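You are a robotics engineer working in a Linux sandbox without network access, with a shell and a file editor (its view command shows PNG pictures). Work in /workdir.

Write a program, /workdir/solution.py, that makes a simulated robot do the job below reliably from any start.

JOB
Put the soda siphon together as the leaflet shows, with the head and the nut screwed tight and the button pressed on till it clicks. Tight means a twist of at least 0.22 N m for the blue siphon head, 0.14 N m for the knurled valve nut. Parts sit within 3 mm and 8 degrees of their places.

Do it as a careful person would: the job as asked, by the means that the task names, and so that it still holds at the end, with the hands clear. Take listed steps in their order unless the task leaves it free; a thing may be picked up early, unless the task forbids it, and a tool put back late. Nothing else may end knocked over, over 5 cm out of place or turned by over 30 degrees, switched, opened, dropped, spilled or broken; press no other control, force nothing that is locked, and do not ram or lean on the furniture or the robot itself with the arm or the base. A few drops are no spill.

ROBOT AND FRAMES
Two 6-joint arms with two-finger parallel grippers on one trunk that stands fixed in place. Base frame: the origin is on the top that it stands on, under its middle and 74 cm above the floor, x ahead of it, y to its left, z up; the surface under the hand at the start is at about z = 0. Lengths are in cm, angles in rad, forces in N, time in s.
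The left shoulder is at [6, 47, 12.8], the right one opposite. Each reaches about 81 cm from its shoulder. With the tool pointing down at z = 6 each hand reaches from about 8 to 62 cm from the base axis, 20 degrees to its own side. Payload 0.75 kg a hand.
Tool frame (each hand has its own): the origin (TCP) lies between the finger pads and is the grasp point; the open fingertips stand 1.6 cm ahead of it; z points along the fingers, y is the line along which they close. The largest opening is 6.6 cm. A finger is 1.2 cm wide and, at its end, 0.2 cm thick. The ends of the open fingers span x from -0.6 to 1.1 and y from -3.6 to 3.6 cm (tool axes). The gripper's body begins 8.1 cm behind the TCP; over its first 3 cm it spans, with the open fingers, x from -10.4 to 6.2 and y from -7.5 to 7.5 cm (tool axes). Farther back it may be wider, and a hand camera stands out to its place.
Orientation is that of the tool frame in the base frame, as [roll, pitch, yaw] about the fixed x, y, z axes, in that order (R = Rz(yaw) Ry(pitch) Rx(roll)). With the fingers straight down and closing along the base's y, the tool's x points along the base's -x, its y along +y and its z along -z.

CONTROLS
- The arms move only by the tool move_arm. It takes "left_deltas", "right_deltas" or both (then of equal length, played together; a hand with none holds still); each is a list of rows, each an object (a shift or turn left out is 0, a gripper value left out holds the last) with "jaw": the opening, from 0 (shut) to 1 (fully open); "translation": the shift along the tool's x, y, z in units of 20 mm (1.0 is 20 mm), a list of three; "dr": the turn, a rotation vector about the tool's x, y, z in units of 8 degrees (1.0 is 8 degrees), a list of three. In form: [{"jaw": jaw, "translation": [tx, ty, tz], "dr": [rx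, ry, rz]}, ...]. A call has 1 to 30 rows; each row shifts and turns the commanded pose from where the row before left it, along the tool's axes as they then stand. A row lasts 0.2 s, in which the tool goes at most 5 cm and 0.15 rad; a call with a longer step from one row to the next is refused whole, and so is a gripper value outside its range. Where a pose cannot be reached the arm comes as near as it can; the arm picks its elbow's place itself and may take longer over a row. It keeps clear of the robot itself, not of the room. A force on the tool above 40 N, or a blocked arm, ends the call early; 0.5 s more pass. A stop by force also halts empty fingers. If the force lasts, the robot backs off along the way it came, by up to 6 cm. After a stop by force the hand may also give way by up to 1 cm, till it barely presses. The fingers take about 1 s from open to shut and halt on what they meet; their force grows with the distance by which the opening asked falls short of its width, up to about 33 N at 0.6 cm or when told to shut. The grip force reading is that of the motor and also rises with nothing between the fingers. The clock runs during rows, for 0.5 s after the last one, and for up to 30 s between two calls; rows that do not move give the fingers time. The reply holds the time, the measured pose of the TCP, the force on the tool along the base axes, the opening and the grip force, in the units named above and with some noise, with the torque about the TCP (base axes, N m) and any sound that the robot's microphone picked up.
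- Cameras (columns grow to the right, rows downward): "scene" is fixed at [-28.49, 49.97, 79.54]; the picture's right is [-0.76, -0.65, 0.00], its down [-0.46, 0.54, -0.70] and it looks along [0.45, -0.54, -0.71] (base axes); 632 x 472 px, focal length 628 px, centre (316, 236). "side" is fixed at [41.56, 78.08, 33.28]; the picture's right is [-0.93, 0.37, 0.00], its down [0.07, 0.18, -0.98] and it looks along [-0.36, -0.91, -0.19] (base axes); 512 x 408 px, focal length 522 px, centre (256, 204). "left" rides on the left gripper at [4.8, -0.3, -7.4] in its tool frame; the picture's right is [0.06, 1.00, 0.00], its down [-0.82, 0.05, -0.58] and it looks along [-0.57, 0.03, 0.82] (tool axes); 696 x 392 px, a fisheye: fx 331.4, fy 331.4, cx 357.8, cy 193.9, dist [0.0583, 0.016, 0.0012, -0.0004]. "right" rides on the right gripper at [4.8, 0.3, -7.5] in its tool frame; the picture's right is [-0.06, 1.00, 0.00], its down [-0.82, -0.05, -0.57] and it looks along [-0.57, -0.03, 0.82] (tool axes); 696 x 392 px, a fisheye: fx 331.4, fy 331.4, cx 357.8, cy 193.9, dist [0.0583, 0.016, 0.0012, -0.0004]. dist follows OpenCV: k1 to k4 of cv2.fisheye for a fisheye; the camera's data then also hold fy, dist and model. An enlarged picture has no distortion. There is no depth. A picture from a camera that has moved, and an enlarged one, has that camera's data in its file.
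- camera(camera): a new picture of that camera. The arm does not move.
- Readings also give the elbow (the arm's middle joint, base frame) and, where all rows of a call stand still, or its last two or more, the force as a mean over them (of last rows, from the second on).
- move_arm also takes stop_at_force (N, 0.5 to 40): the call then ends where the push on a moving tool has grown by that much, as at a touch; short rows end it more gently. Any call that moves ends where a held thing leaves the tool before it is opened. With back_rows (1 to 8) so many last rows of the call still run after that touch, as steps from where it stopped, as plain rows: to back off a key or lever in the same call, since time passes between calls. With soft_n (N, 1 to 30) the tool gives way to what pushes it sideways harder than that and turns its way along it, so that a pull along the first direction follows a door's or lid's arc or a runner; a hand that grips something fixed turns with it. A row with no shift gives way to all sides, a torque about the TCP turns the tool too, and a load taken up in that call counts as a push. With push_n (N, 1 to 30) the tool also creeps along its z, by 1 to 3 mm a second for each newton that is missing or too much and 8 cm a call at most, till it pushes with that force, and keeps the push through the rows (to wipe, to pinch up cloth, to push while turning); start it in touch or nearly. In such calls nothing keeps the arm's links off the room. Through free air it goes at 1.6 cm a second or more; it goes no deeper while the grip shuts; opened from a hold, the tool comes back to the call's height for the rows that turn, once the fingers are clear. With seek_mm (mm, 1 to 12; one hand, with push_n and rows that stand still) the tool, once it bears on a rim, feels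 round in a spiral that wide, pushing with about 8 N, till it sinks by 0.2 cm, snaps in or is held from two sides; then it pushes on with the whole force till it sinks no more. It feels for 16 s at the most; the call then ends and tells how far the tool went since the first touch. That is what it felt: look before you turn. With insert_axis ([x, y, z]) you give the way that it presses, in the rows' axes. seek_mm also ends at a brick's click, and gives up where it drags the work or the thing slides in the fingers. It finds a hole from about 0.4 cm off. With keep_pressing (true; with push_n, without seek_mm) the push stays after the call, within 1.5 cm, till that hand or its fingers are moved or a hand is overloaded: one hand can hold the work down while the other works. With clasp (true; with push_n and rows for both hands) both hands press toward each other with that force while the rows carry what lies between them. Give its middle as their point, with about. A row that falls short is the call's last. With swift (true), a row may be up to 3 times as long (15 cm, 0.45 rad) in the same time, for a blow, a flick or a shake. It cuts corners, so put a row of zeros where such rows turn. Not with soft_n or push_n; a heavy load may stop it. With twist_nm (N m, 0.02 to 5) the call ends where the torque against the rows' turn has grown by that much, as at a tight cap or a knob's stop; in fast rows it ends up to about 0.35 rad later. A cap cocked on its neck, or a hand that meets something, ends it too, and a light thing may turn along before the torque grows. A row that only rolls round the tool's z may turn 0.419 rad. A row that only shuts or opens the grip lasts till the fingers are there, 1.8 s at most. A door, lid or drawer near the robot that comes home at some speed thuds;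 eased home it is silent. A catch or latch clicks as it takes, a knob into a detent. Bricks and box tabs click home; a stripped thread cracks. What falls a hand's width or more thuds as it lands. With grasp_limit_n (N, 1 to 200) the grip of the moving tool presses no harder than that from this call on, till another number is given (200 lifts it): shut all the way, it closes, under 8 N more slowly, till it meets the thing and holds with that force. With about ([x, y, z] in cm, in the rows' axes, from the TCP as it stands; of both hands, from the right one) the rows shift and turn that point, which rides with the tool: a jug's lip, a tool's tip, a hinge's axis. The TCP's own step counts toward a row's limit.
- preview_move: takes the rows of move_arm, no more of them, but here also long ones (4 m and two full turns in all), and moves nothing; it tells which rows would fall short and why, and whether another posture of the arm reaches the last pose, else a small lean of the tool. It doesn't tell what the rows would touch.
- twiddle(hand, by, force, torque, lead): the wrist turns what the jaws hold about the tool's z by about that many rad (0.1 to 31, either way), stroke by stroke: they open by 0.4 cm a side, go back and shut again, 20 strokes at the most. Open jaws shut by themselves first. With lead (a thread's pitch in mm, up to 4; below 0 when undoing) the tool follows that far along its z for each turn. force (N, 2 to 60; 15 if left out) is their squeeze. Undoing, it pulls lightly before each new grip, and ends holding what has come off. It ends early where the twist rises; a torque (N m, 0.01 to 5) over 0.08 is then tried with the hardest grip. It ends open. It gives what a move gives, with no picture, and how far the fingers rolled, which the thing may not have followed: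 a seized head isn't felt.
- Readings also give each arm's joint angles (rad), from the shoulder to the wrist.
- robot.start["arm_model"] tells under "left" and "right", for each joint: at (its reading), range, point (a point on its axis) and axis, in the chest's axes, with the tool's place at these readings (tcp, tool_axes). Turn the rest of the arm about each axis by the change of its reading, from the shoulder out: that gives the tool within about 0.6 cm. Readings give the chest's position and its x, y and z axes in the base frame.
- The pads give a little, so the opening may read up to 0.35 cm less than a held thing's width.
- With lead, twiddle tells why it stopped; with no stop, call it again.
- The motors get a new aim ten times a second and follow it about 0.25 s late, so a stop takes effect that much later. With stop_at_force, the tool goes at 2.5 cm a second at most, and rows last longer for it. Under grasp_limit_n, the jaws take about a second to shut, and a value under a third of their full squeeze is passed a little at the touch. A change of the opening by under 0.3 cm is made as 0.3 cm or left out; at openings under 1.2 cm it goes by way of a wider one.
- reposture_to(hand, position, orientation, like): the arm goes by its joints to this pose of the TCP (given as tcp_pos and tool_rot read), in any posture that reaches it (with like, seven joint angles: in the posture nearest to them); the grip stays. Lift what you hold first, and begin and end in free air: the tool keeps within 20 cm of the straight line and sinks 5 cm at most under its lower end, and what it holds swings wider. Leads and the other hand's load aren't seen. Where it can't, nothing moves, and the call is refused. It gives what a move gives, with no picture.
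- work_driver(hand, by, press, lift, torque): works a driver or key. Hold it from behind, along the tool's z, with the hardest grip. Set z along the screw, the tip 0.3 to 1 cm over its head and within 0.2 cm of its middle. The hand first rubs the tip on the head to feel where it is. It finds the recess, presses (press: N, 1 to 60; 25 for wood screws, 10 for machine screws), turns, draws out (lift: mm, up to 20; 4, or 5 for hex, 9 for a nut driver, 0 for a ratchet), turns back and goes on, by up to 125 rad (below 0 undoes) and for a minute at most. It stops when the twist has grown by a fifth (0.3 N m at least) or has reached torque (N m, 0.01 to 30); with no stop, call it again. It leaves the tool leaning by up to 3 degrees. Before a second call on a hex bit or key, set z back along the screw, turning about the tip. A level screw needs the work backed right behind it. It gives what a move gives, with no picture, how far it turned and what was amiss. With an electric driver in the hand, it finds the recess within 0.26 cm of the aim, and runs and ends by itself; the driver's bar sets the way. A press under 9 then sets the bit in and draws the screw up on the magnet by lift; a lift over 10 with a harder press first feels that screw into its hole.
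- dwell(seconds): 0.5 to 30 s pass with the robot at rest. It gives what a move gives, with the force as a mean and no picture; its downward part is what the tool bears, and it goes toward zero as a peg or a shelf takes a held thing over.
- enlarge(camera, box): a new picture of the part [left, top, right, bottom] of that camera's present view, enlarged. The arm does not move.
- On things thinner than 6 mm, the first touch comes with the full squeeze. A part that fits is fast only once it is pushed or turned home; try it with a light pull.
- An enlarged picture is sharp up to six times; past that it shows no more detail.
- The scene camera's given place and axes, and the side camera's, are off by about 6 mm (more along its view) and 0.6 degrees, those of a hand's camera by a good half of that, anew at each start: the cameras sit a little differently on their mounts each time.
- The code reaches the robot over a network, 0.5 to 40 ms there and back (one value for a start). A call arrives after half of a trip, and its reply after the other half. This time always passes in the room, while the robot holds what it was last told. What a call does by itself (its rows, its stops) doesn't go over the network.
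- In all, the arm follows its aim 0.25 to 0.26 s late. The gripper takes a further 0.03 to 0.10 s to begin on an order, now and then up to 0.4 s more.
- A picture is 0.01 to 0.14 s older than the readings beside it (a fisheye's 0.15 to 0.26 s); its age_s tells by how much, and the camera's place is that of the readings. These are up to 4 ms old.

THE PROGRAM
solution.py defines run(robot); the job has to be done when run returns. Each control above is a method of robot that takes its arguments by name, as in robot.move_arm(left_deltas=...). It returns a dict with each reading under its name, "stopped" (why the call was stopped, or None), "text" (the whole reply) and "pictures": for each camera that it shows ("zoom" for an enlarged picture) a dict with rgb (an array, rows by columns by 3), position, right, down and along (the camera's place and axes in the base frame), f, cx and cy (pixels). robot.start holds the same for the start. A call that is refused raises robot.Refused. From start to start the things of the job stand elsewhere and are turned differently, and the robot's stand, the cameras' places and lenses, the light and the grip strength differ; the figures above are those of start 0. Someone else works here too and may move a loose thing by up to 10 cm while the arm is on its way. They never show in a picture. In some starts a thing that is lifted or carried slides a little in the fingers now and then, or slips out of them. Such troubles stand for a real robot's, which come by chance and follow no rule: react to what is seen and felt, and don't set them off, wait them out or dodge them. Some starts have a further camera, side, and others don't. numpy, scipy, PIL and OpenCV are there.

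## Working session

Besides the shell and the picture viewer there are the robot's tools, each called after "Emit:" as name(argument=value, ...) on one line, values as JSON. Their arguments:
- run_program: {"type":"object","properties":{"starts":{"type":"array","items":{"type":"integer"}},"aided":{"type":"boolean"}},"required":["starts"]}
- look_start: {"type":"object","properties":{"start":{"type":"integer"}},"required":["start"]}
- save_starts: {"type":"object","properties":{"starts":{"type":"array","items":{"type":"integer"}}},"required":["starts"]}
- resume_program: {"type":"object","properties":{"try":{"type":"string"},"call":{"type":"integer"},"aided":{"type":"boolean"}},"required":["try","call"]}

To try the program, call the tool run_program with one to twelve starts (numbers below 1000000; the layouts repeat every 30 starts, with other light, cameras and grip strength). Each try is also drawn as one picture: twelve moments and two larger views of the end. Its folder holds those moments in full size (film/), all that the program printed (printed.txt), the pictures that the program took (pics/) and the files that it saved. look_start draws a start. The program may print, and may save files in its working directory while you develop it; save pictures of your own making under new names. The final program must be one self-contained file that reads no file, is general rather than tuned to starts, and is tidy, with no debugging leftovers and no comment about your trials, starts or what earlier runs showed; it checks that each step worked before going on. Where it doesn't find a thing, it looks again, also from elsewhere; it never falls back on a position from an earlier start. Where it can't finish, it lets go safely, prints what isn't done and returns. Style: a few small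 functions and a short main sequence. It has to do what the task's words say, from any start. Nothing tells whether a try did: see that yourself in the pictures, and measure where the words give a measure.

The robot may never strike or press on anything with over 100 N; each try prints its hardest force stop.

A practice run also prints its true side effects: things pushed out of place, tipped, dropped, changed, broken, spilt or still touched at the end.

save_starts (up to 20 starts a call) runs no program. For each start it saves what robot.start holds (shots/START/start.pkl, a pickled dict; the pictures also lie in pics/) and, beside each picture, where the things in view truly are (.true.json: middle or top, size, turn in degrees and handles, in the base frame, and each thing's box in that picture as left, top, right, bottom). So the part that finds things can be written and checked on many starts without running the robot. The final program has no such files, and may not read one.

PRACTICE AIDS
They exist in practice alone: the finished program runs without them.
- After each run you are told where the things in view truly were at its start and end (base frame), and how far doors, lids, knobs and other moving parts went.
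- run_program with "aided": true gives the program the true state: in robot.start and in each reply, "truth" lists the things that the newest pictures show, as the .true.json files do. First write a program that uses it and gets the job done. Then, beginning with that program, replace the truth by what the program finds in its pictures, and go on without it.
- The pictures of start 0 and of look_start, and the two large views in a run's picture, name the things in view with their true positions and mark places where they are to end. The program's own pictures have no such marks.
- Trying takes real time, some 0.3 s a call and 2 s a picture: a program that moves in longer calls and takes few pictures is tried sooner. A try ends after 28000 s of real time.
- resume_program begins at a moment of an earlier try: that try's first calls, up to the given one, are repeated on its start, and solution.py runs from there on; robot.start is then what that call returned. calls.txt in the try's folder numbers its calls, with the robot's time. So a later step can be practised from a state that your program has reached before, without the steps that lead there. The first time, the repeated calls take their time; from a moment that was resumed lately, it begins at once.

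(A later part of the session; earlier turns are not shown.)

```bash
cd /workdir && cat src/01_kinematics.py src/02_arm.py
```

```text
"""Assembles a soda siphon: dip tube, seal, head, valve pin, nut and button, in the leaflet's order.

Lengths are in cm, angles in rad, forces in N. Poses are (position, rotation matrix) in the base frame.
"""
import copy
import itertools

import cv2
import numpy as np
from scipy import ndimage
from scipy.spatial.transform import Rotation

UP = np.array([0.0, 0.0, 1.0])


class Trouble(Exception):
    """A step did not work out."""


# ---------------------------------------------------------------- kinematics

SHOULDER = {"left": np.array([6.0, 47.0, 12.8]), "right": np.array([6.0, -47.0, 12.8])}
HANDED = {"left": -1, "right": 1}
JOINT_LOW = np.array([-2.96, -1.75, 0.3, -2.96, -1.75, -2.96])
JOINT_HIGH = np.array([2.96, 1.17, 2.9, 2.96, 2.16, 2.96])


def turn(vector):
    return cv2.Rodrigues(np.asarray(vector, float))[0]


def turn_vector(R):
    return Rotation.from_matrix(R).as_rotvec()


def about_y(angle):
    c, s = np.cos(angle), np.sin(angle)
    return np.array([[c, 0, s], [0, 1, 0], [-s, 0, c]])


def about_z(angle):
    c, s = np.cos(angle), np.sin(angle)
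    return np.array([[c, -s, 0], [s, c, 0], [0, 0, 1]])


def unit(v):
    return v / np.linalg.norm(v, axis=-1, keepdims=True)


def wrap(angle):
    return (angle + np.pi) % (2 * np.pi) - np.pi


def bearing(v):
    return np.arctan2(v[1], v[0])


def at_height(p, z):
    return np.array([p[0], p[1], z])


def apart(a, b):
    """The distance as seen from above."""
    return np.hypot(a[0] - b[0], a[1] - b[1])


def circle(axis, count):
    """Directions evenly spread round an axis."""
    across = unit(np.cross(axis, [0.3, 0.5, 0.1]))
    return np.array([turn(axis * angle) @ across for angle in np.arange(count) * 2 * np.pi / count])


def pointing(heading, lean=0.0):
    """Fingers down, the camera looking toward `heading`; `lean` tips the fingers that way too."""
    return about_z(heading) @ about_y(np.pi - lean)


def chain(side, q):
    """The tool's pose, and a point on and the direction of each joint's axis."""
    s, shoulder = HANDED[side], SHOULDER[side]
    waist = about_z(s * q[0])
    elbow = shoulder + waist @ about_y(q[1]) @ [6.0, 0.0, 30.0]
    forearm = waist @ about_y(q[1] + q[2])
    wrist = elbow + 30.0 * forearm[:, 2]
    rolled = forearm @ about_z(s * q[3])
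    R = rolled @ about_y(q[4]) @ about_z(s * q[5])
    points = np.array([shoulder, shoulder, elbow, wrist, wrist, wrist])
    axes = np.array([s * UP, waist[:, 1], waist[:, 1], s * forearm[:, 2], rolled[:, 1], s * R[:, 2]])
    return wrist + 20.0 * R[:, 2], R, points, axes


def forward(side, q):
    return chain(side, q)[:2]


def jacobian(side, q, point=None):
    """The shift of a point on the tool (the TCP if left out) and the tool's turn, for each joint."""
    p, _, points, axes = chain(side, q)
    return np.hstack([np.cross(axes, (p if point is None else point) - points), axes]).T


def inverse(side, p, R, near=None):
    """The joint angles for a pose, with the wrist as in `near`; None where the arm is too short."""
    s, upper, crook = HANDED[side], np.hypot(6.0, 30.0), np.arctan2(6.0, 30.0)
    w = p - 20.0 * R[:, 2] - SHOULDER[side]
    cosine = (w @ w - upper ** 2 - 900.0) / (60.0 * upper)
    if abs(cosine) > 1:
        return None
    bend = np.arccos(cosine)
    lift = np.arctan2(np.hypot(w[0], w[1]), w[2]) - np.arctan2(30 * np.sin(bend), upper + 30 * cosine) - crook
    M = (about_z(bearing(w)) @ about_y(lift + bend + crook)).T @ R
    q = np.array([s * bearing(w), lift, bend + crook, s * np.arctan2(M[1, 2], M[0, 2]),
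                  np.arccos(np.clip(M[2, 2], -1, 1)), s * np.arctan2(M[2, 1], -M[2, 0])])
    if abs(wrap(q[3] - (0.0 if near is None else near[3]))) > np.pi / 2:
        q[3:] = wrap(q[3] + np.pi), -q[4], wrap(q[5] + np.pi)
    return q


def within_limits(q, margin=0.0):
    return q is not None and bool(np.all(q > JOINT_LOW + margin) and np.all(q < JOINT_HIGH - margin))


def posture(side, p, R):
    """The joint angles for a pose, if it is comfortably within reach and the wrist is well bent."""
    q = inverse(side, p, R)
    return q if within_limits(q, 0.04) and q[4] > 0.3 and q[2] > 0.6 else None


def stance(side, p, R):
    """A pose with the fingers closing level, as bearing and distance from the shoulder, height, swivel and lean."""
    out, heading = p - SHOULDER[side], bearing(R[:, 1]) - np.pi / 2
    lean = np.arctan2(R[:2, 2] @ [np.cos(heading), np.sin(heading)], -R[2, 2])
    return np.array([bearing(out), np.hypot(out[0], out[1]), p[2], wrap(heading - bearing(out)), lean])


def stance_pose(side, numbers):
    direction, distance, z, swivel, lean = numbers
    return at_height(SHOULDER[side], z) + distance * about_z(direction)[:, 0], pointing(direction + swivel, lean)


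def gravity_torque(side, q):
    _, R, points, axes = chain(side, q)
    weights = [(7.85, (points[1] + points[2]) / 2, 1), (7.85, (points[2] + points[3]) / 2, 2),
               (8.8, points[3] + R @ [-1.0, 0.0, 8.0], 5)]
    torque = np.zeros(6)
    for weight, centre, last in weights:
        arms = np.cross(centre - points[:last + 1], -UP)
        torque[:last + 1] += weight * np.sum(arms * axes[:last + 1], axis=1) / 100
    return torque


def eased(steps):
    """Fractions of a move, row by row, that start and end slowly; `steps` rows would do at full speed."""
    n = int(np.ceil(steps)) + (3 if steps > 1 else 1)
    speed = np.minimum(np.minimum(np.arange(1, n + 1) / 2, np.arange(n, 0, -1) / 3), 1.0)
    return np.cumsum(speed) / speed.sum()


# ---------------------------------------------------------------- the arms

OPEN = 6.6
STIFFNESS = np.array([43.0, 265.0, 227.0, 10.0, 37.0, 10.4])  # of the joints, N m / rad


class Arm:
    """One arm. Joint angles and poses are the true ones: the readings plus the calibrated offsets."""

    def __init__(self, robot, side):
        self.robot, self.side = robot, side
        self.offsets = np.zeros(6)
        self.mount = np.zeros(6)  # the camera's shift and turn on its mount, tool axes
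        self.way = np.zeros(6)  # which way each joint last went
        self.held = None  # the part in the hand, in the tool's frame
        self.load = 0.0  # the downward force on the hand
        self.wall = 54.5  # how far out to its side the arm may go
        self.note(robot.start)
        self.goal = self.q
        self.aim = self.q  # what the motors are told
        self.reposture(self.aim)

    def note(self, reply):
        self.reply = reply
        R = Rotation.from_euler("xyz", reply[self.side + "_tool_rot"]).as_matrix()
        near = np.delete(reply[self.side + "_joint angles"], 2)
        self.read = inverse(self.side, np.array(reply[self.side + "_tcp_pos"]), R, near)
        if self.read is None or np.abs(self.read - near).max() > 0.02:
            self.read = near
        self.opening = reply[self.side + "_opening"]

    @property
    def q(self):
        return self.read + self.offsets

    @property
    def pose(self):
        return forward(self.side, self.q)

    def recalibrate(self, offsets, mount):
        self.aim, self.goal = self.aim + offsets - self.offsets, self.goal + offsets - self.offsets
        self.offsets, self.mount = offsets, mount

    def lag(self, q):
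        """How far the aim has to lie beyond a joint's goal: against sag, and against friction each way."""
        g = gravity_torque(self.side, q)
        carried = jacobian(self.side, q)[2] * self.load / 100 / STIFFNESS
        sag = np.array([0, -2.8 * g[1] - 2, -7, 0, -6 * g[4], 0]) / 1000 + carried
        return sag, np.array([3.5, 9.5 + abs(g[1]), 8.5, 3, 5, 3.5]) / 1000

    def reposture(self, aim):
        """Tells the motors an absolute aim, which makes it known again after a stop."""
        p, R = forward(self.side, aim - self.offsets)
        self.note(self.robot.reposture_to(
            hand=self.side, position=p.tolist(), orientation=Rotation.from_matrix(R).as_euler("xyz").tolist(),
            like=np.insert(aim - self.offsets, 2, 0.0).tolist()))
        self.aim = aim

    def rows(self, aims):
        """The rows of move_arm that lead through these aims."""
        rows, (p0, R0) = [], forward(self.side, self.aim - self.offsets)
        for aim in aims:
            p1, R1 = forward(self.side, aim - self.offsets)
            rows.append({"translation": (R0.T @ (p1 - p0) / 2).tolist(),
                         "dr": (np.degrees(turn_vector(R0.T @ R1)) / 8).tolist()})
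            p0, R0 = p1, R1
        return rows

    def send(self, aims, width=None, **options):
        """Moves through the aims, a row each, or more where a row would be too long."""
        steps, aims = zip([self.aim, *aims], aims), []
        for a, b in steps:
            (p0, R0), (p1, R1) = forward(self.side, a - self.offsets), forward(self.side, b - self.offsets)
            count = int(max(np.linalg.norm(p1 - p0) / 4.5, np.linalg.norm(turn_vector(R0.T @ R1)) / 0.144)) + 1
            aims.extend(np.linspace(a, b, count + 1)[1:])
        for first in range(0, len(aims), 30):
            part = aims[first:first + 30]
            rows = self.rows(part)
            if width is not None:
                rows[0]["jaw"] = float(np.clip(width / OPEN, 0, 1))
            self.note(self.robot.move_arm(**{self.side + "_deltas": rows}, **options))
            self.aim = part[-1]
            if self.reply["stopped"]:
                self.aim = self.goal = self.q
                raise Trouble(f"the {self.side} arm was stopped: {self.reply['stopped']}")

    def follow(self, path, width=None, **options):
        """Goes along a path of joint angles, leading each joint by its lag."""
        aims, turned_at = [], self.q
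        for q in path:
            ahead = q - turned_at
            self.way = np.where(np.abs(ahead) > 0.0015, np.sign(ahead), self.way)
            turned_at = np.where(ahead * self.way > 0, q, turned_at)
            sag, friction = self.lag(q)
            aims.append(q + sag + self.way * friction)
        self.goal = path[-1]
        self.send(aims, width, **options)

    def swing_path(self, start, end, pace=1.0):
        reach = np.linalg.norm(forward(self.side, end)[0] - forward(self.side, start)[0])
        change = np.abs(end - start)
        steps = max(reach / 2.5, (change[0] + abs(sum((end - start)[[1, 2, 4]])) + change[3] + change[5]) / 0.115,
                    change[:3].max() / 0.055) / pace
        return [start + (end - start) * f for f in eased(steps)]

    def line_path(self, start, p, R, speed=8.0):
        """A straight way for the tool, at `speed` cm/s; None if the joints don't allow it."""
        p0, R0 = forward(self.side, start)
        swivel = turn_vector(R0.T @ R)
        path = [start]
        for f in eased(max(np.linalg.norm(p - p0) / (0.2 * speed), np.linalg.norm(swivel) / 0.1)):
            q = inverse(self.side, p0 + (p - p0) * f, R0 @ turn(swivel * f), path[-1])
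            if not within_limits(q, -0.03) or np.abs(q - path[-1]).max() > 0.5:
                return None
            path.append(q)
        return path[1:]

    def line(self, p, R=None, speed=8.0, width=None, **options):
        path = self.line_path(self.goal, p, forward(self.side, self.goal)[1] if R is None else R, speed)
        if path is None:
            raise Trouble(f"the {self.side} arm can't reach {np.round(p, 1)}")
        self.follow(path, width, **options)

    def settle(self, tolerance=0.04, tries=6):
        """Nudges the joints that friction has left off their goal, till the tool is within the tolerance."""
        for _ in range(tries):
            miss = self.goal - self.q
            twist = jacobian(self.side, self.q) @ miss
            if np.linalg.norm(twist[:3]) < tolerance and np.linalg.norm(twist[3:]) < max(0.012, tolerance / 10):
                break
            sag, friction = self.lag(self.goal)
            now, off = self.aim - self.q, np.abs(miss) > 0.0009
            edge = sag + 0.8 * np.sign(miss) * friction
            lead = np.where(miss > 0, np.maximum(now, edge), np.minimum(now, edge))
            aim = np.where(off, self.goal + np.clip(lead, sag - 3 * friction, sag + 3 * friction), self.aim)
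            self.way = np.where(off, np.sign(miss), self.way)
            self.send([(self.aim + aim) / 2, aim])
        return np.linalg.norm(forward(self.side, self.goal)[0] - self.pose[0])

    def jaws(self, width, limit=200):
        """Opens or shuts the fingers to a width, waits for them, and returns the opening."""
        self.send([self.aim] * 4, width, grasp_limit_n=limit)
        return self.opening

    def look(self):
        self.wide = View(self.robot.camera(camera=self.side)["pictures"][self.side], self)
        return self.wide

    def zoom(self, point, span):
        """An enlarged picture that shows a ball `span` wide round a point; None if that is out of view."""
        lens = self.wide
        lens.read = self.read
        lens.place(self.offsets, self.mount)
        (u, v), (height, width) = lens.project(point), lens.rgb.shape[:2]
        if not (0 < u < width and 0 < v < height):
            return None
        half = np.clip(lens.focal[0] * span / 2 / np.linalg.norm(point - lens.c), height / 12, height / 2)
        u, v = np.clip(u, half, width - half), np.clip(v, half, height - half)
        box = [int(np.ceil(u - half)), int(np.ceil(v - half)), int(u + half), int(v + half)]
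        return View(self.robot.enlarge(camera=self.side, box=box)["pictures"]["zoom"], self)
```

```bash
cd /workdir && cat src/03_view.py src/04_calibrate.py
```

```text
# ---------------------------------------------------------------- pictures

class View:
    """A picture and the true pose of its camera."""

    def __init__(self, picture, arm=None):
        self.picture, self.arm, self.rgb = picture, arm, np.asarray(picture["rgb"])
        self.fisheye = picture.get("model") == "fisheye"
        self.focal = np.array([picture["f"], picture.get("fy", picture["f"])])
        self.middle = np.array([picture["cx"], picture["cy"]])
        u, _, vt = np.linalg.svd(np.array([picture["right"], picture["down"], picture["along"]]).T)
        self.c, self.R = np.array(picture["position"], float), u @ vt
        if arm is not None:
            self.read = arm.read
            p, R = forward(arm.side, arm.read)
            self.on_tool = R.T @ (self.c - p), R.T @ self.R
            self.place(arm.offsets, arm.mount)

    def place(self, offsets, mount):
        self.q = self.read + offsets
        self.tool = p, R = forward(self.arm.side, self.q)
        self.c, self.R = p + R @ (self.on_tool[0] + mount[:3]), R @ turn(mount[3:]) @ self.on_tool[1]

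    def stretch(self, angle):
        k, a2 = self.picture["dist"], angle * angle
        return 1 + a2 * (k[0] + a2 * (k[1] + a2 * (k[2] + a2 * k[3])))

    def project(self, points):
        X = (np.asarray(points) - self.c) @ self.R
        if self.fisheye:
            radius = np.hypot(X[..., 0], X[..., 1]) + 1e-9
            angle = np.minimum(np.arctan2(radius, X[..., 2]), 1.6)
            scale = angle * self.stretch(angle) / radius
        else:
            scale = 1 / np.maximum(X[..., 2], 1e-3)
        return self.middle + self.focal * X[..., :2] * scale[..., None]

    def rays(self, pixels):
        xy = (np.asarray(pixels, float) - self.middle) / self.focal
        radius = np.linalg.norm(xy, axis=-1, keepdims=True) + 1e-9
        angle = np.arctan(radius)
        if self.fisheye:
            for _ in range(8):
                angle = radius / self.stretch(angle)
        return np.concatenate([xy / radius * np.sin(angle), np.cos(angle)], axis=-1) @ self.R.T

    def ground(self, pixels, z=0.0):
        """Where the rays through these pixels meet the level z."""
        rays = self.rays(pixels)
        return self.c + rays * (z - self.c[2]) / rays[..., 2:]

    def sample(self, image, points):
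        """The image's values at a grid of points in space; 0 outside the picture."""
        uv = self.project(points).astype(np.float32)
        return cv2.remap(image, uv[..., 0], uv[..., 1], cv2.INTER_LINEAR)


class Plan:
    """A grid over the table, as seen from above."""

    def __init__(self, cell, low=(-14.0, -48.0), high=(52.0, 48.0)):
        self.cell, self.low = cell, np.array(low)
        self.x, self.y = np.meshgrid(np.arange(low[0], high[0], cell), np.arange(low[1], high[1], cell))

    def level(self, z):
        return np.stack([self.x, self.y, np.full_like(self.x, z)], axis=-1)

    def points(self, cells, z=0.0):
        xy = self.low + np.asarray(cells, float) * self.cell
        return np.concatenate([xy, np.full_like(xy[..., :1], z)], axis=-1)


# ---------------------------------------------------------------- calibration

SURVEY = np.array([[1.26, -0.07, 1.58, -0.38, 1.20, -2.38], [1.26, 0.19, 1.29, -0.23, 1.48, -1.82],
                   [1.01, -0.18, 1.74, -0.10, 1.79, -0.40], [1.31, 0.22, 0.98, 0.19, 1.82, -0.08],
                   [1.18, -0.17, 1.61, 0.56, 1.21, 1.08], [1.07, 0.26, 1.18, 0.48, 1.68, 1.65],
                   [1.31, 0.40, 0.91, -0.02, 1.94, 2.00], [0.92, 0.35, 1.11, 0.48, 2.04, 2.36]])
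PARK = np.array([0.3, -0.25, 1.55, 0.0, 1.75, 0.0])


def chroma(rgb):
    """Colour without brightness: how red against green, and how yellow against blue."""
    logs = np.log(rgb.astype(np.float32) + 8)
    return np.stack([logs[..., 0] - logs[..., 1], logs[..., 1] - logs[..., 2]], axis=-1)


def grain_marks(view, plan):
    """Distinct spots in the table's grain: their rays in the camera's axes, and what they look like."""
    table = plan.level(0.0)
    rgb = view.sample(view.rgb, table)
    tint = chroma(cv2.GaussianBlur(rgb, (0, 0), 1.5))
    wood = (tint[..., 0] > 0.22) & (tint[..., 0] < 0.8) & (tint[..., 1] > 0.15)
    wood &= np.linalg.norm(table - view.c, axis=-1) < 2 * view.c[2]
    wood = cv2.erode(cv2.morphologyEx(wood.astype(np.uint8), cv2.MORPH_CLOSE, np.ones((5, 5))), np.ones((11, 11)))
    shade = np.log(rgb.sum(axis=-1, dtype=np.float32) + 10)
    shade = cv2.GaussianBlur(shade, (0, 0), 1.0) - cv2.GaussianBlur(shade, (0, 0), 10)
    marks, looks = cv2.SIFT_create(2500, contrastThreshold=0.01).detectAndCompute(
        np.clip(128 + 700 * shade, 0, 255).astype(np.uint8), wood)
    spots = plan.points(np.reshape([m.pt for m in marks], (-1, 2)))
    return spots, (spots - view.c) @ view.R, looks


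def grain_matches(views, slack):
    """For each two views, the rays to the spots that both show no farther than `slack` apart."""
    plan = Plan(0.12)
    marks = [grain_marks(view, plan) for view in views]
    matches = []
    for (i, a), (j, b) in itertools.combinations(enumerate(marks), 2):
        if min(len(a[0]), len(b[0])) < 10:
            continue
        near = np.linalg.norm(a[0][:, None] - b[0][None], axis=-1) < max(slack, 2.0)
        pairs = [(m[0].queryIdx, m[0].trainIdx)
                 for m in cv2.BFMatcher().knnMatch(a[2], b[2], k=2, mask=near.astype(np.uint8))
                 if len(m) == 2 and m[0].distance < min(0.75 * m[1].distance, 280)]
        if len(pairs) < 10:
            continue
        ia, ib = np.array(pairs).T
        agree = cv2.estimateAffine2D(np.float32(a[0][ia, :2]), np.float32(b[0][ib, :2]), ransacReprojThreshold=0.25)[1]
        keep = (agree[:, 0] > 0) & (np.linalg.norm(a[0][ia] - b[0][ib], axis=1) < slack)
        if keep.sum() >= 10:
            matches.append((i, j, a[1][ia[keep]], b[1][ib[keep]]))
    return matches


def ground_hits(view, rays):
    """Where rays meet the table, and how that shifts with the joint offsets and the camera's mount."""
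    ways = rays @ view.R.T
    reach = ways * (-view.c[2] / ways[:, 2:])
    R = view.tool[1]
    motions = np.hstack([jacobian(view.arm.side, view.q, view.c), np.kron(np.eye(2), R)]).T
    shifts = motions[None, :, :3] + np.cross(motions[None, :, 3:], reach[:, None])
    shifts -= ways[:, None] * (shifts[..., 2:] / ways[:, None, 2:])
    return (view.c + reach)[:, :2], shifts[..., :2].transpose(0, 2, 1)


def calibrate(arms, views):
    """Finds the joint offsets and camera mounts under which all views agree on the table's grain."""
    spread = np.r_[np.tile([0.04] * 6 + [0.4] * 3 + [0.007] * 3, 2), [0.0007] * 6 * len(views)]
    columns = [np.r_[12 * arms.index(v.arm) + np.arange(12), 24 + 6 * k + np.arange(6)] for k, v in enumerate(views)]
    x = np.zeros(len(spread))
    for slack, scales in ((9.0, (3, 2, 1, 0.5, 0.3, 0.2, 0.1)), (0.5, (0.1, 0.07, 0.07))):
        matches = grain_matches(views, slack)
        for scale in scales:
            H, g, misses = np.diag(spread ** -2), -x / spread ** 2, []
            for i, j, rays_i, rays_j in matches:
                (a, da), (b, db) = ground_hits(views[i], rays_i), ground_hits(views[j], rays_j)
                J = np.zeros((len(a), 2, len(x)))
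                J[:, :, columns[i]] += np.dstack([da, da[..., :6]])
                J[:, :, columns[j]] -= np.dstack([db, db[..., :6]])
                misses.append(np.linalg.norm(a - b, axis=1))
                weight = np.repeat(min(1, 30 / len(a)) / 0.08 ** 2 / (1 + (misses[-1] / scale) ** 2) ** 1.5, 2)
                J = J.reshape(-1, len(x))
                H, g = H + J.T @ (J * weight[:, None]), g - J.T @ (weight * (a - b).ravel())
            x = x + np.linalg.solve(H, g)
            for view, c in zip(views, columns):
                view.place(x[c[:6]] + x[c[12:]], x[c[6:12]])
    if len(matches) < len(views) or np.median(np.concatenate(misses)) > 0.15:
        raise Trouble("the views of the table don't agree")
    for k, arm in enumerate(arms):
        arm.recalibrate(x[12 * k:12 * k + 6], x[12 * k + 6:12 * k + 12])
```

```bash
cd /workdir && cat src/05_shapes.py src/06_finding.py
```

```text
# ---------------------------------------------------------------- the parts' shapes, and fitting them to pictures

class Shape:
    """A round part. `outline` runs round its section as (radius, height), up the outside and down the
    inside; a third item marks a corner that shows as a line."""

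    CELL = 0.02

    def __init__(self, outline):
        self.corners = np.array([c[:2] for c in outline], float)
        self.crease = np.array([len(c) > 2 for c in outline])
        self.sides = np.roll(self.corners, -1, axis=0) - self.corners
        self.normals = unit(self.sides[:, ::-1] * [1, -1])
        self.radius, self.height = self.corners.max(axis=0)
        section = np.zeros((int(self.height / self.CELL) + 5, int(self.radius / self.CELL) + 5), np.uint8)
        corners = self.corners / self.CELL + [0, 2] - [10, 0] * (self.corners[:, :1] == 0)
        cv2.fillPoly(section, [np.round(corners).astype(np.int32)], 1)
        self.section = cv2.erode(section, np.ones((5, 5))) > 0
        slices = np.array_split(section[2:-2], int(np.ceil(self.height / 1.5)))
        half = self.height / len(slices) / 2
        self.balls = [((2 * k + 1) * half, np.hypot(half, np.nonzero(rows)[1].max() * self.CELL))
                      for k, rows in enumerate(slices)]

    def holds(self, radius, height):
        rows, columns = self.section.shape
        return self.section[np.clip(height / self.CELL + 2.5, 0, rows - 1).astype(int),
                            np.clip(radius / self.CELL + 0.5, 0, columns - 1).astype(int)]

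    def edges(self, eye, spacing):
        """Points on the rims and outlines seen from `eye`, and the edges' directions there."""
        points, ways, azimuth, reach = [], [], bearing(eye), np.hypot(eye[0], eye[1]) + 1e-9
        for k, (r, z) in enumerate(self.corners):
            a = np.linspace(-np.pi, np.pi, int(2 * np.pi * np.sqrt(r) / spacing), endpoint=False)
            faces = [nr * (reach * np.cos(a) - r) + nz * (eye[2] - z) > 0 for nr, nz in self.normals[[k - 1, k]]]
            a = a[(faces[0] != faces[1]) | (faces[0] & self.crease[k])] + azimuth
            points.append(np.c_[r * np.cos(a), r * np.sin(a), np.full(len(a), z)])
            ways.append(np.c_[-np.sin(a), np.cos(a), np.zeros(len(a))])
            (nr, nz), (dr, dz) = self.normals[k], self.sides[k]
            cosine = (r - nz * (eye[2] - z) / nr) / reach if nr > 0.05 else 2
            if abs(cosine) < 1:
                n = int(min(np.hypot(dr, dz), 1.5 * np.sqrt(np.hypot(dr, dz))) / spacing)
                f = (np.arange(n)[:, None] + 0.5) / max(n, 1)
                for a in azimuth + np.arccos(cosine) * np.array([-1, 1]):
                    way = np.array([dr * np.cos(a), dr * np.sin(a), dz])
                    points.append([r * np.cos(a), r * np.sin(a), z] + f * way)
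                    ways.append(np.tile(unit(way), (n, 1)))
        return np.vstack(points), np.vstack(ways)


LINE = True
SHAPES = {
    "bottle": Shape([(0, 0), (4.8, 0, LINE), (4.8, 1.7, LINE), (4.65, 1.8), (4.65, 11.6), (4.4, 13.0), (3.6, 14.2),
                     (1.76, 15.3, LINE), (1.76, 17.5, LINE), (1.24, 17.5, LINE), (1.1, 17.3), (1.1, 15.0), (0, 15.0)]),
    "tube": Shape([(0, 0), (0.5, 0, LINE), (0.5, 14.85), (1.05, 15.6), (1.05, 16.05), (1.46, 16.05, LINE),
                   (1.46, 16.5, LINE), (0.61, 16.5), (0.61, 17.4), (0.46, 17.6), (0.33, 17.6, LINE), (0, 17.6)]),
    "seal": Shape([(0.66, 0, LINE), (1.5, 0, LINE), (1.5, 0.9, LINE), (0.66, 0.9, LINE)]),
    "head": Shape([(1.95, 0, LINE), (2.4, 0, LINE), (2.4, 2.6), (1.9, 3.5), (1.7, 5.0), (1.45, 5.45, LINE),
                   (1.03, 5.45, LINE), (1.03, 6.6, LINE), (0.72, 6.6, LINE), (0.6, 6.45), (0.6, 4.6), (0, 4.6),
                   (0, 2.8), (1.85, 2.8)]),
    "pin": Shape([(0, 0), (0.45, 0), (0.56, 0.12), (0.56, 1.95, LINE), (0.3, 1.95), (0.3, 4.5), (0.2, 4.7, LINE),
                  (0, 4.7)]),
    "nut": Shape([(1.15, 0, LINE), (1.56, 0, LINE), (1.56, 1.5, LINE), (1.38, 1.7, LINE), (0.36, 1.7, LINE),
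                  (0.36, 1.3), (1.1, 1.3)]),
    "button": Shape([(0.4, 0, LINE), (1.3, 0, LINE), (1.3, 1.3), (1.1, 1.62, LINE), (0, 1.65), (0, 1.0), (0.3, 1.0)]),
}


SPOUT = np.array([(2.6, 4.4), (3.8, 4.4), (4.6, 3.7), (5.3, 2.5)])  # its middle line: radius, height on the head


class Part:
    """A part's place: the middle of its underside, and the way its axis points. `layers` names the part itself
    and what has been fitted onto it, with their heights; `spout` is the way the head's spout points."""

    def __init__(self, name, p, axis=UP, layers=None, spout=None):
        self.name, self.p, self.axis = name, np.array(p, float), unit(np.array(axis, float))
        self.layers, self.spout, self.quality = dict(layers or {name: 0.0}), spout, 0.0
        self.shape = SHAPES[name]

    def at(self, height):
        return self.p + height * self.axis

    @property
    def height(self):
        return max(level + SHAPES[name].height for name, level in self.layers.items())

    @property
    def middle(self):
        return self.at(self.height / 2)

    @property
    def top(self):
        return self.at(self.height)

    @property
    def tilt(self):
        return np.arccos(np.clip(self.axis[2], -1, 1))

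    @property
    def lowest(self):
        return self.p[2] + (self.shape.corners @ [-np.sin(self.tilt), self.axis[2]]).min()

    def moved(self, R, shift):
        return Part(self.name, R @ self.p + shift, R @ self.axis, self.layers,
                    None if self.spout is None else R @ self.spout)

    def polar(self, points):
        offset = points - self.p
        height = offset @ self.axis
        return np.sqrt(np.maximum(np.sum(offset ** 2, axis=-1) - height ** 2, 0)), height

    def holds(self, points):
        radius, height = self.polar(points)
        return np.any([SHAPES[name].holds(radius, height - level) for name, level in self.layers.items()], axis=0)

    def spout_line(self, way):
        return self.at(self.layers["head"] + SPOUT[:, 1:]) + SPOUT[:, :1] * way

    def balls(self):
        """Balls (x, y, z, radius) that enclose the part."""
        balls = [[*self.at(level + z), r] for name, level in self.layers.items() for z, r in SHAPES[name].balls]
        if "head" in self.layers:
            ways = circle(self.axis, 10) if self.spout is None else [self.spout]
            balls += [[*point, 1.0] for way in ways for point in self.spout_line(way)[1:]]
        return np.array(balls)

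    def edges(self, view, blockers):
        """The part's edges that the view can show: points and their directions."""
        R = np.array([*circle(self.axis, 4)[:2], self.axis]).T
        layers = [(SHAPES[name].edges((view.c - self.at(level)) @ R, 0.07), level) for name, level in self.layers.items()]
        points = np.vstack([self.at(level) + points @ R.T for (points, _), level in layers])
        ways = np.vstack([ways @ R.T for (_, ways), _ in layers])
        uv = view.project(points)
        shown = np.all((uv > 6) & (uv < np.array(view.rgb.shape[1::-1]) - 7), axis=1)
        points, ways = points[shown], ways[shown]
        sight = points[:, None] + unit(view.c - points)[:, None] * np.geomspace(0.06, 14, 80)[:, None]
        hidden = np.any([thing.holds(sight).any(axis=1) for thing in (self, *blockers)], axis=0)
        return points[~hidden], ways[~hidden]


class Fingers:
    """The room that an arm's fingers take up, a little on the large side."""

    def __init__(self, arm):
        (self.p, self.R), self.opening = arm.pose, arm.opening

    def holds(self, points):
        x, y, z = np.moveaxis((points - self.p) @ self.R, -1, 0)
        back, out = 1.75 - z, np.abs(y) - self.opening / 2
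        return (back > 0) & (out > -0.1) & (out < 0.4 + 0.45 * back) & (np.abs(x - 0.25) < 0.75 + 0.2 * back)


def gradients(view):
    if not hasattr(view, "slopes"):
        image = cv2.GaussianBlur(np.log(view.rgb.astype(np.float32) + 25), (0, 0), 1.3)
        view.slopes = [cv2.Sobel(image, cv2.CV_32F, *d, ksize=3, scale=1 / 8) for d in ((1, 0), (0, 1))]
        view.faint = max(3.0 * np.median(np.linalg.norm(view.slopes[0], axis=-1)), 0.004)
    return view.slopes


def edge_maps(view, blur):
    """For eight directions, how clearly an edge faces that way at each pixel (half size)."""
    gx, gy = gradients(view)
    if not hasattr(view, "maps"):
        view.maps = []
        for a in np.arange(8) * np.pi / 8:
            along = np.linalg.norm(gx * np.float32(np.cos(a)) + gy * np.float32(np.sin(a)), axis=-1)
            across = np.linalg.norm(gy * np.float32(np.cos(a)) - gx * np.float32(np.sin(a)), axis=-1)
            power = np.maximum(along - 1.5 * across - 0.5 * view.faint, 0)
            view.maps.append(cv2.resize(power / (power + 2 * view.faint), None, fx=0.5, fy=0.5,
                                        interpolation=cv2.INTER_AREA))
    return np.array([cv2.GaussianBlur(m, (0, 0), blur) - cv2.GaussianBlur(m, (0, 0), 3 * blur + 2) * 0.7
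                     for m in view.maps])


def edge_motion(view, part, pivot, freedom, blockers):
    """The edges' pixels and normals, and how the pixels move with each freedom."""
    points, ways = part.edges(view, blockers)
    uv = view.project(points)
    normals = unit(view.project(points + 0.01 * ways) - uv)[:, ::-1] * [1, -1]
    moves = freedom[:, None, :3] + np.cross(freedom[:, None, 3:], points - pivot)
    return uv, normals, (view.project(points + 0.001 * moves) - uv) / 0.001


def nearest_edges(view, uv, normals, reach):
    """How far along each normal the clearest edge lies, and whether there is one."""
    steps = np.arange(-reach - 1, reach + 2)
    line = (uv[:, None] + normals[:, None] * steps[:, None]).astype(np.float32)
    gx, gy = (cv2.remap(g, line[..., 0], line[..., 1], cv2.INTER_LINEAR) for g in gradients(view))
    nx, ny = normals.T[:, :, None, None]
    power, across = np.linalg.norm(gx * nx + gy * ny, axis=-1), np.linalg.norm(gx * ny - gy * nx, axis=-1)
    before, here, after = power[:, :-2], power[:, 1:-1], power[:, 2:]
    peaks = (here >= before) & (here > after) & (here > view.faint) & (here > 1.5 * across[:, 1:-1])
    best = np.argmax(peaks * np.sqrt(here) * np.exp(-0.5 * (steps[1:-1] / (0.7 * reach)) ** 2), axis=1)
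    pick = np.arange(len(uv)), best
    bend = np.minimum(before[pick] - 2 * here[pick] + after[pick], -1e-6)
    return steps[best + 1] + np.clip((before[pick] - after[pick]) / (2 * bend), -0.5, 0.5), peaks[pick]


def loose(shift, tilt=0.0, R=np.eye(3)):
    """Freedoms for `fit`: how far a part may lie off along, and be turned about, each axis of R."""
    spread = np.r_[np.broadcast_to(shift, 3), np.broadcast_to(tilt, 3)]
    return (np.kron(np.eye(2), R.T) * spread[:, None])[spread > 0]


def fit(view, guess, freedom, blockers=(), pivot=None):
    """Moves a part within its freedoms till its edges lie on the picture's; `quality` is the share that do."""
    pivot = guess.middle if pivot is None else pivot

    def placed(x):
        motion = x @ freedom
        R = turn(motion[3:])
        return guess.moved(R, pivot - R @ pivot + motion[:3]), pivot + motion[:3]

    def polish(x):
        for reach in (8, 5, 4, 4):
            uv, normals, motion = edge_motion(view, *placed(x), freedom, blockers)
            if len(uv) < 20:
                return 0.0, 0.0, x
            miss, found = nearest_edges(view, uv, normals, reach)
            J, step = np.einsum("knc,nc->nk", motion, normals), np.zeros(len(x))
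            for _ in range(4):
                weight = 0.15 * found / (1 + ((miss - J @ step) / (0.3 * reach)) ** 2) ** 2
                step = np.linalg.solve(J.T @ (J * weight[:, None]) + np.eye(len(x)), J.T @ (weight * miss) - x)
            x = x + step
        hits = found * np.exp(-0.5 * ((miss - J @ step) / 2.2) ** 2)
        return hits.mean() - 0.006 * x @ x, hits.mean(), x

    uv, normals, motion = edge_motion(view, guess, pivot, freedom, blockers)
    if len(uv) < 20:
        return placed(np.zeros(len(freedom)))[0]
    every = slice(None, None, len(uv) // 200 + 1)
    uv, motion, facing = uv[every], motion[:, every], np.round(bearing(normals[every].T) / np.pi * 8).astype(int) % 8
    pixels = np.einsum("knc,lnc->kl", motion, motion) / len(uv)
    random = np.random.default_rng(0)
    trials = np.vstack([np.zeros(len(freedom)), 1.3 * random.standard_normal((4000, len(freedom)))])
    for blur in (3.0, 1.5, 0.8):
        maps = edge_maps(view, blur)
        at = np.round((uv + np.tensordot(trials, motion, 1) - 0.5) / 2).astype(int)
        score = maps[facing, np.clip(at[..., 1], 0, maps.shape[1] - 1), np.clip(at[..., 0], 0, maps.shape[2] - 1)]
        score = score.mean(axis=1) / maps.std() - 0.03 * np.sum(trials ** 2, axis=1)
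        best = []
        for x in trials[np.argsort(-score)[:400]]:
            if all((x - b) @ pixels @ (x - b) > 30 for b in best) and len(best) < 4 * blur + 1:
                best.append(x)
        scatter = np.linalg.cholesky(np.linalg.inv(pixels / (2 * blur) ** 2 + 2 * np.eye(len(freedom))))
        trials = np.vstack([best] + [b + random.standard_normal((3000 // len(best), len(b))) @ scatter.T for b in best])
    _, quality, x = max((polish(x) for x in best[:3]), key=lambda result: result[0])
    part = placed(x)[0]
    part.quality = quality
    return part


# ---------------------------------------------------------------- finding the parts by their colours

def ring(radius, z, n=6):
    return [(radius * np.cos(a), radius * np.sin(a), z) for a in np.arange(n) * 2 * np.pi / n]


# For each part, the colours seen at points round its foot: (toward the camera, sideways, up).
LOOKS = {
    "head": [("blue", ring(1.5, 2.3) + [(0, 0, 2.3)]), ("blue", [(0, 0, 2.3)]), ("wood", ring(7, 2.3))],
    "bottle": [("blue", [(4.8, 0, 0.8), (3.7, 3.1, 0.8), (3.7, -3.1, 0.8), (2, 4.3, 0.8), (2, -4.3, 0.8)]),
               ("pale", [(0, 0, 16.5), (0, 0, 14)]), ("pale", [(0, 2.7, 13.3)]), ("pale", [(0, -2.7, 13.3)]),
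               ("no blue", [(6.3, 0, 0), (4.5, 4.5, 0), (4.5, -4.5, 0)])],
    "tube": [("pale", [(0, 0, z) for z in (7, 9, 11)]), ("pale", [(0, 0, z) for z in (13, 15, 16.7)]),
             ("no pale", [(0, y, z) for y in (-1.5, 1.5) for z in (7, 10, 13)]), ("no pale", ring(2, 4))],
    "button": [("deep red", ring(0.7, 1.3)), ("red", [(0, 0, 1.3)]), ("wood", ring(2.6, 0.8))],
    "seal": [("red", ring(1.05, 0.8)), ("no deep red", ring(0.5, 0.8)), ("wood", ring(2.6, 0.4))],
    "pin": [("brass", [(0, 0, z) for z in (5, 5.6, 6.5, 7.3, 8.1)])],
    "nut": [("pale", ring(0.95, 1.6, 3)), ("pale", ring(-0.95, 1.6, 3)), ("wood", ring(2.8, 0.8, 8))],
}


def learn_colours(arm, views):
    """Notes which pixels the open fingers cover, and how the table's wood looks to this camera."""
    red = np.sort([view.rgb[..., 0] for view in views], axis=0)[-2]
    arm.unhidden = cv2.erode(np.float32(red > 0.55 * np.median(red[:100])), np.ones((7, 7)))
    table = Plan(1.0, (0, -30), (28, 30)).level(0.0)
    arm.wood = np.median(np.vstack([v.sample(chroma(v.rgb), table)[v.sample(arm.unhidden, table) > 0.5]
                                    for v in views]), axis=0)


def colour(view, name):
    """How surely each pixel has a colour, from 0 to 1."""
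    if not hasattr(view, "colours"):
        a, b = np.moveaxis(chroma(cv2.GaussianBlur(view.rgb, (0, 0), 0.8)) - view.arm.wood, -1, 0)
        red, blue, brass, grey = (np.clip(x, 0, 1) for x in
                                  ((a - 0.15) / 0.15, (-b - 0.4) / 0.2, (b - 0.15) / 0.2, (-a - 0.1) / 0.1))
        view.colours = {"red": red, "blue": blue, "brass": brass, "pale": grey * (1 - blue),
                        "deep red": np.clip((a - 0.45) / 0.2, 0, 1), "wood": 1 - np.max([red, blue, brass, grey], axis=0)}
    return 1 - view.colours[name[3:]] if name.startswith("no ") else view.colours[name]


def likeness(views, looks, plan):
    """For each place on the plan, how well the views agree that a thing of these looks stands there."""
    seen, agree = np.zeros((2, len(looks), *plan.x.shape))
    for view in views:
        foot = plan.level(0.0)
        toward = unit((view.c - foot) * [1, 1, 0] + 1e-6)
        sideways = np.cross(UP, toward)
        weight = np.clip(40 / np.linalg.norm(view.c - foot, axis=-1), 0, 1) ** 3
        for k, (name, probes) in enumerate(looks):
            image = np.dstack([view.arm.unhidden, view.arm.unhidden * colour(view, name)])
            total = sum(view.sample(image, foot + x * toward + y * sideways + z * UP) for x, y, z in probes)
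            seen[k] += weight * total[..., 0] / len(probes)
            agree[k] += weight * total[..., 1] / len(probes)
    return np.prod(agree / (seen + 0.3), axis=0)


def likely_places(views, looks, plan, count=3):
    """The best places for a thing of these looks, each with its likeness."""
    score, places = cv2.GaussianBlur(likeness(views, looks, plan), (0, 0), 0.6), []
    for _ in range(count):
        row, column = np.unravel_index(np.argmax(score), score.shape)
        places.append((plan.points([column, row]), score[row, column]))
        score[np.hypot(plan.x - plan.x[row, column], plan.y - plan.y[row, column]) < 3.5] = 0
    return places
```

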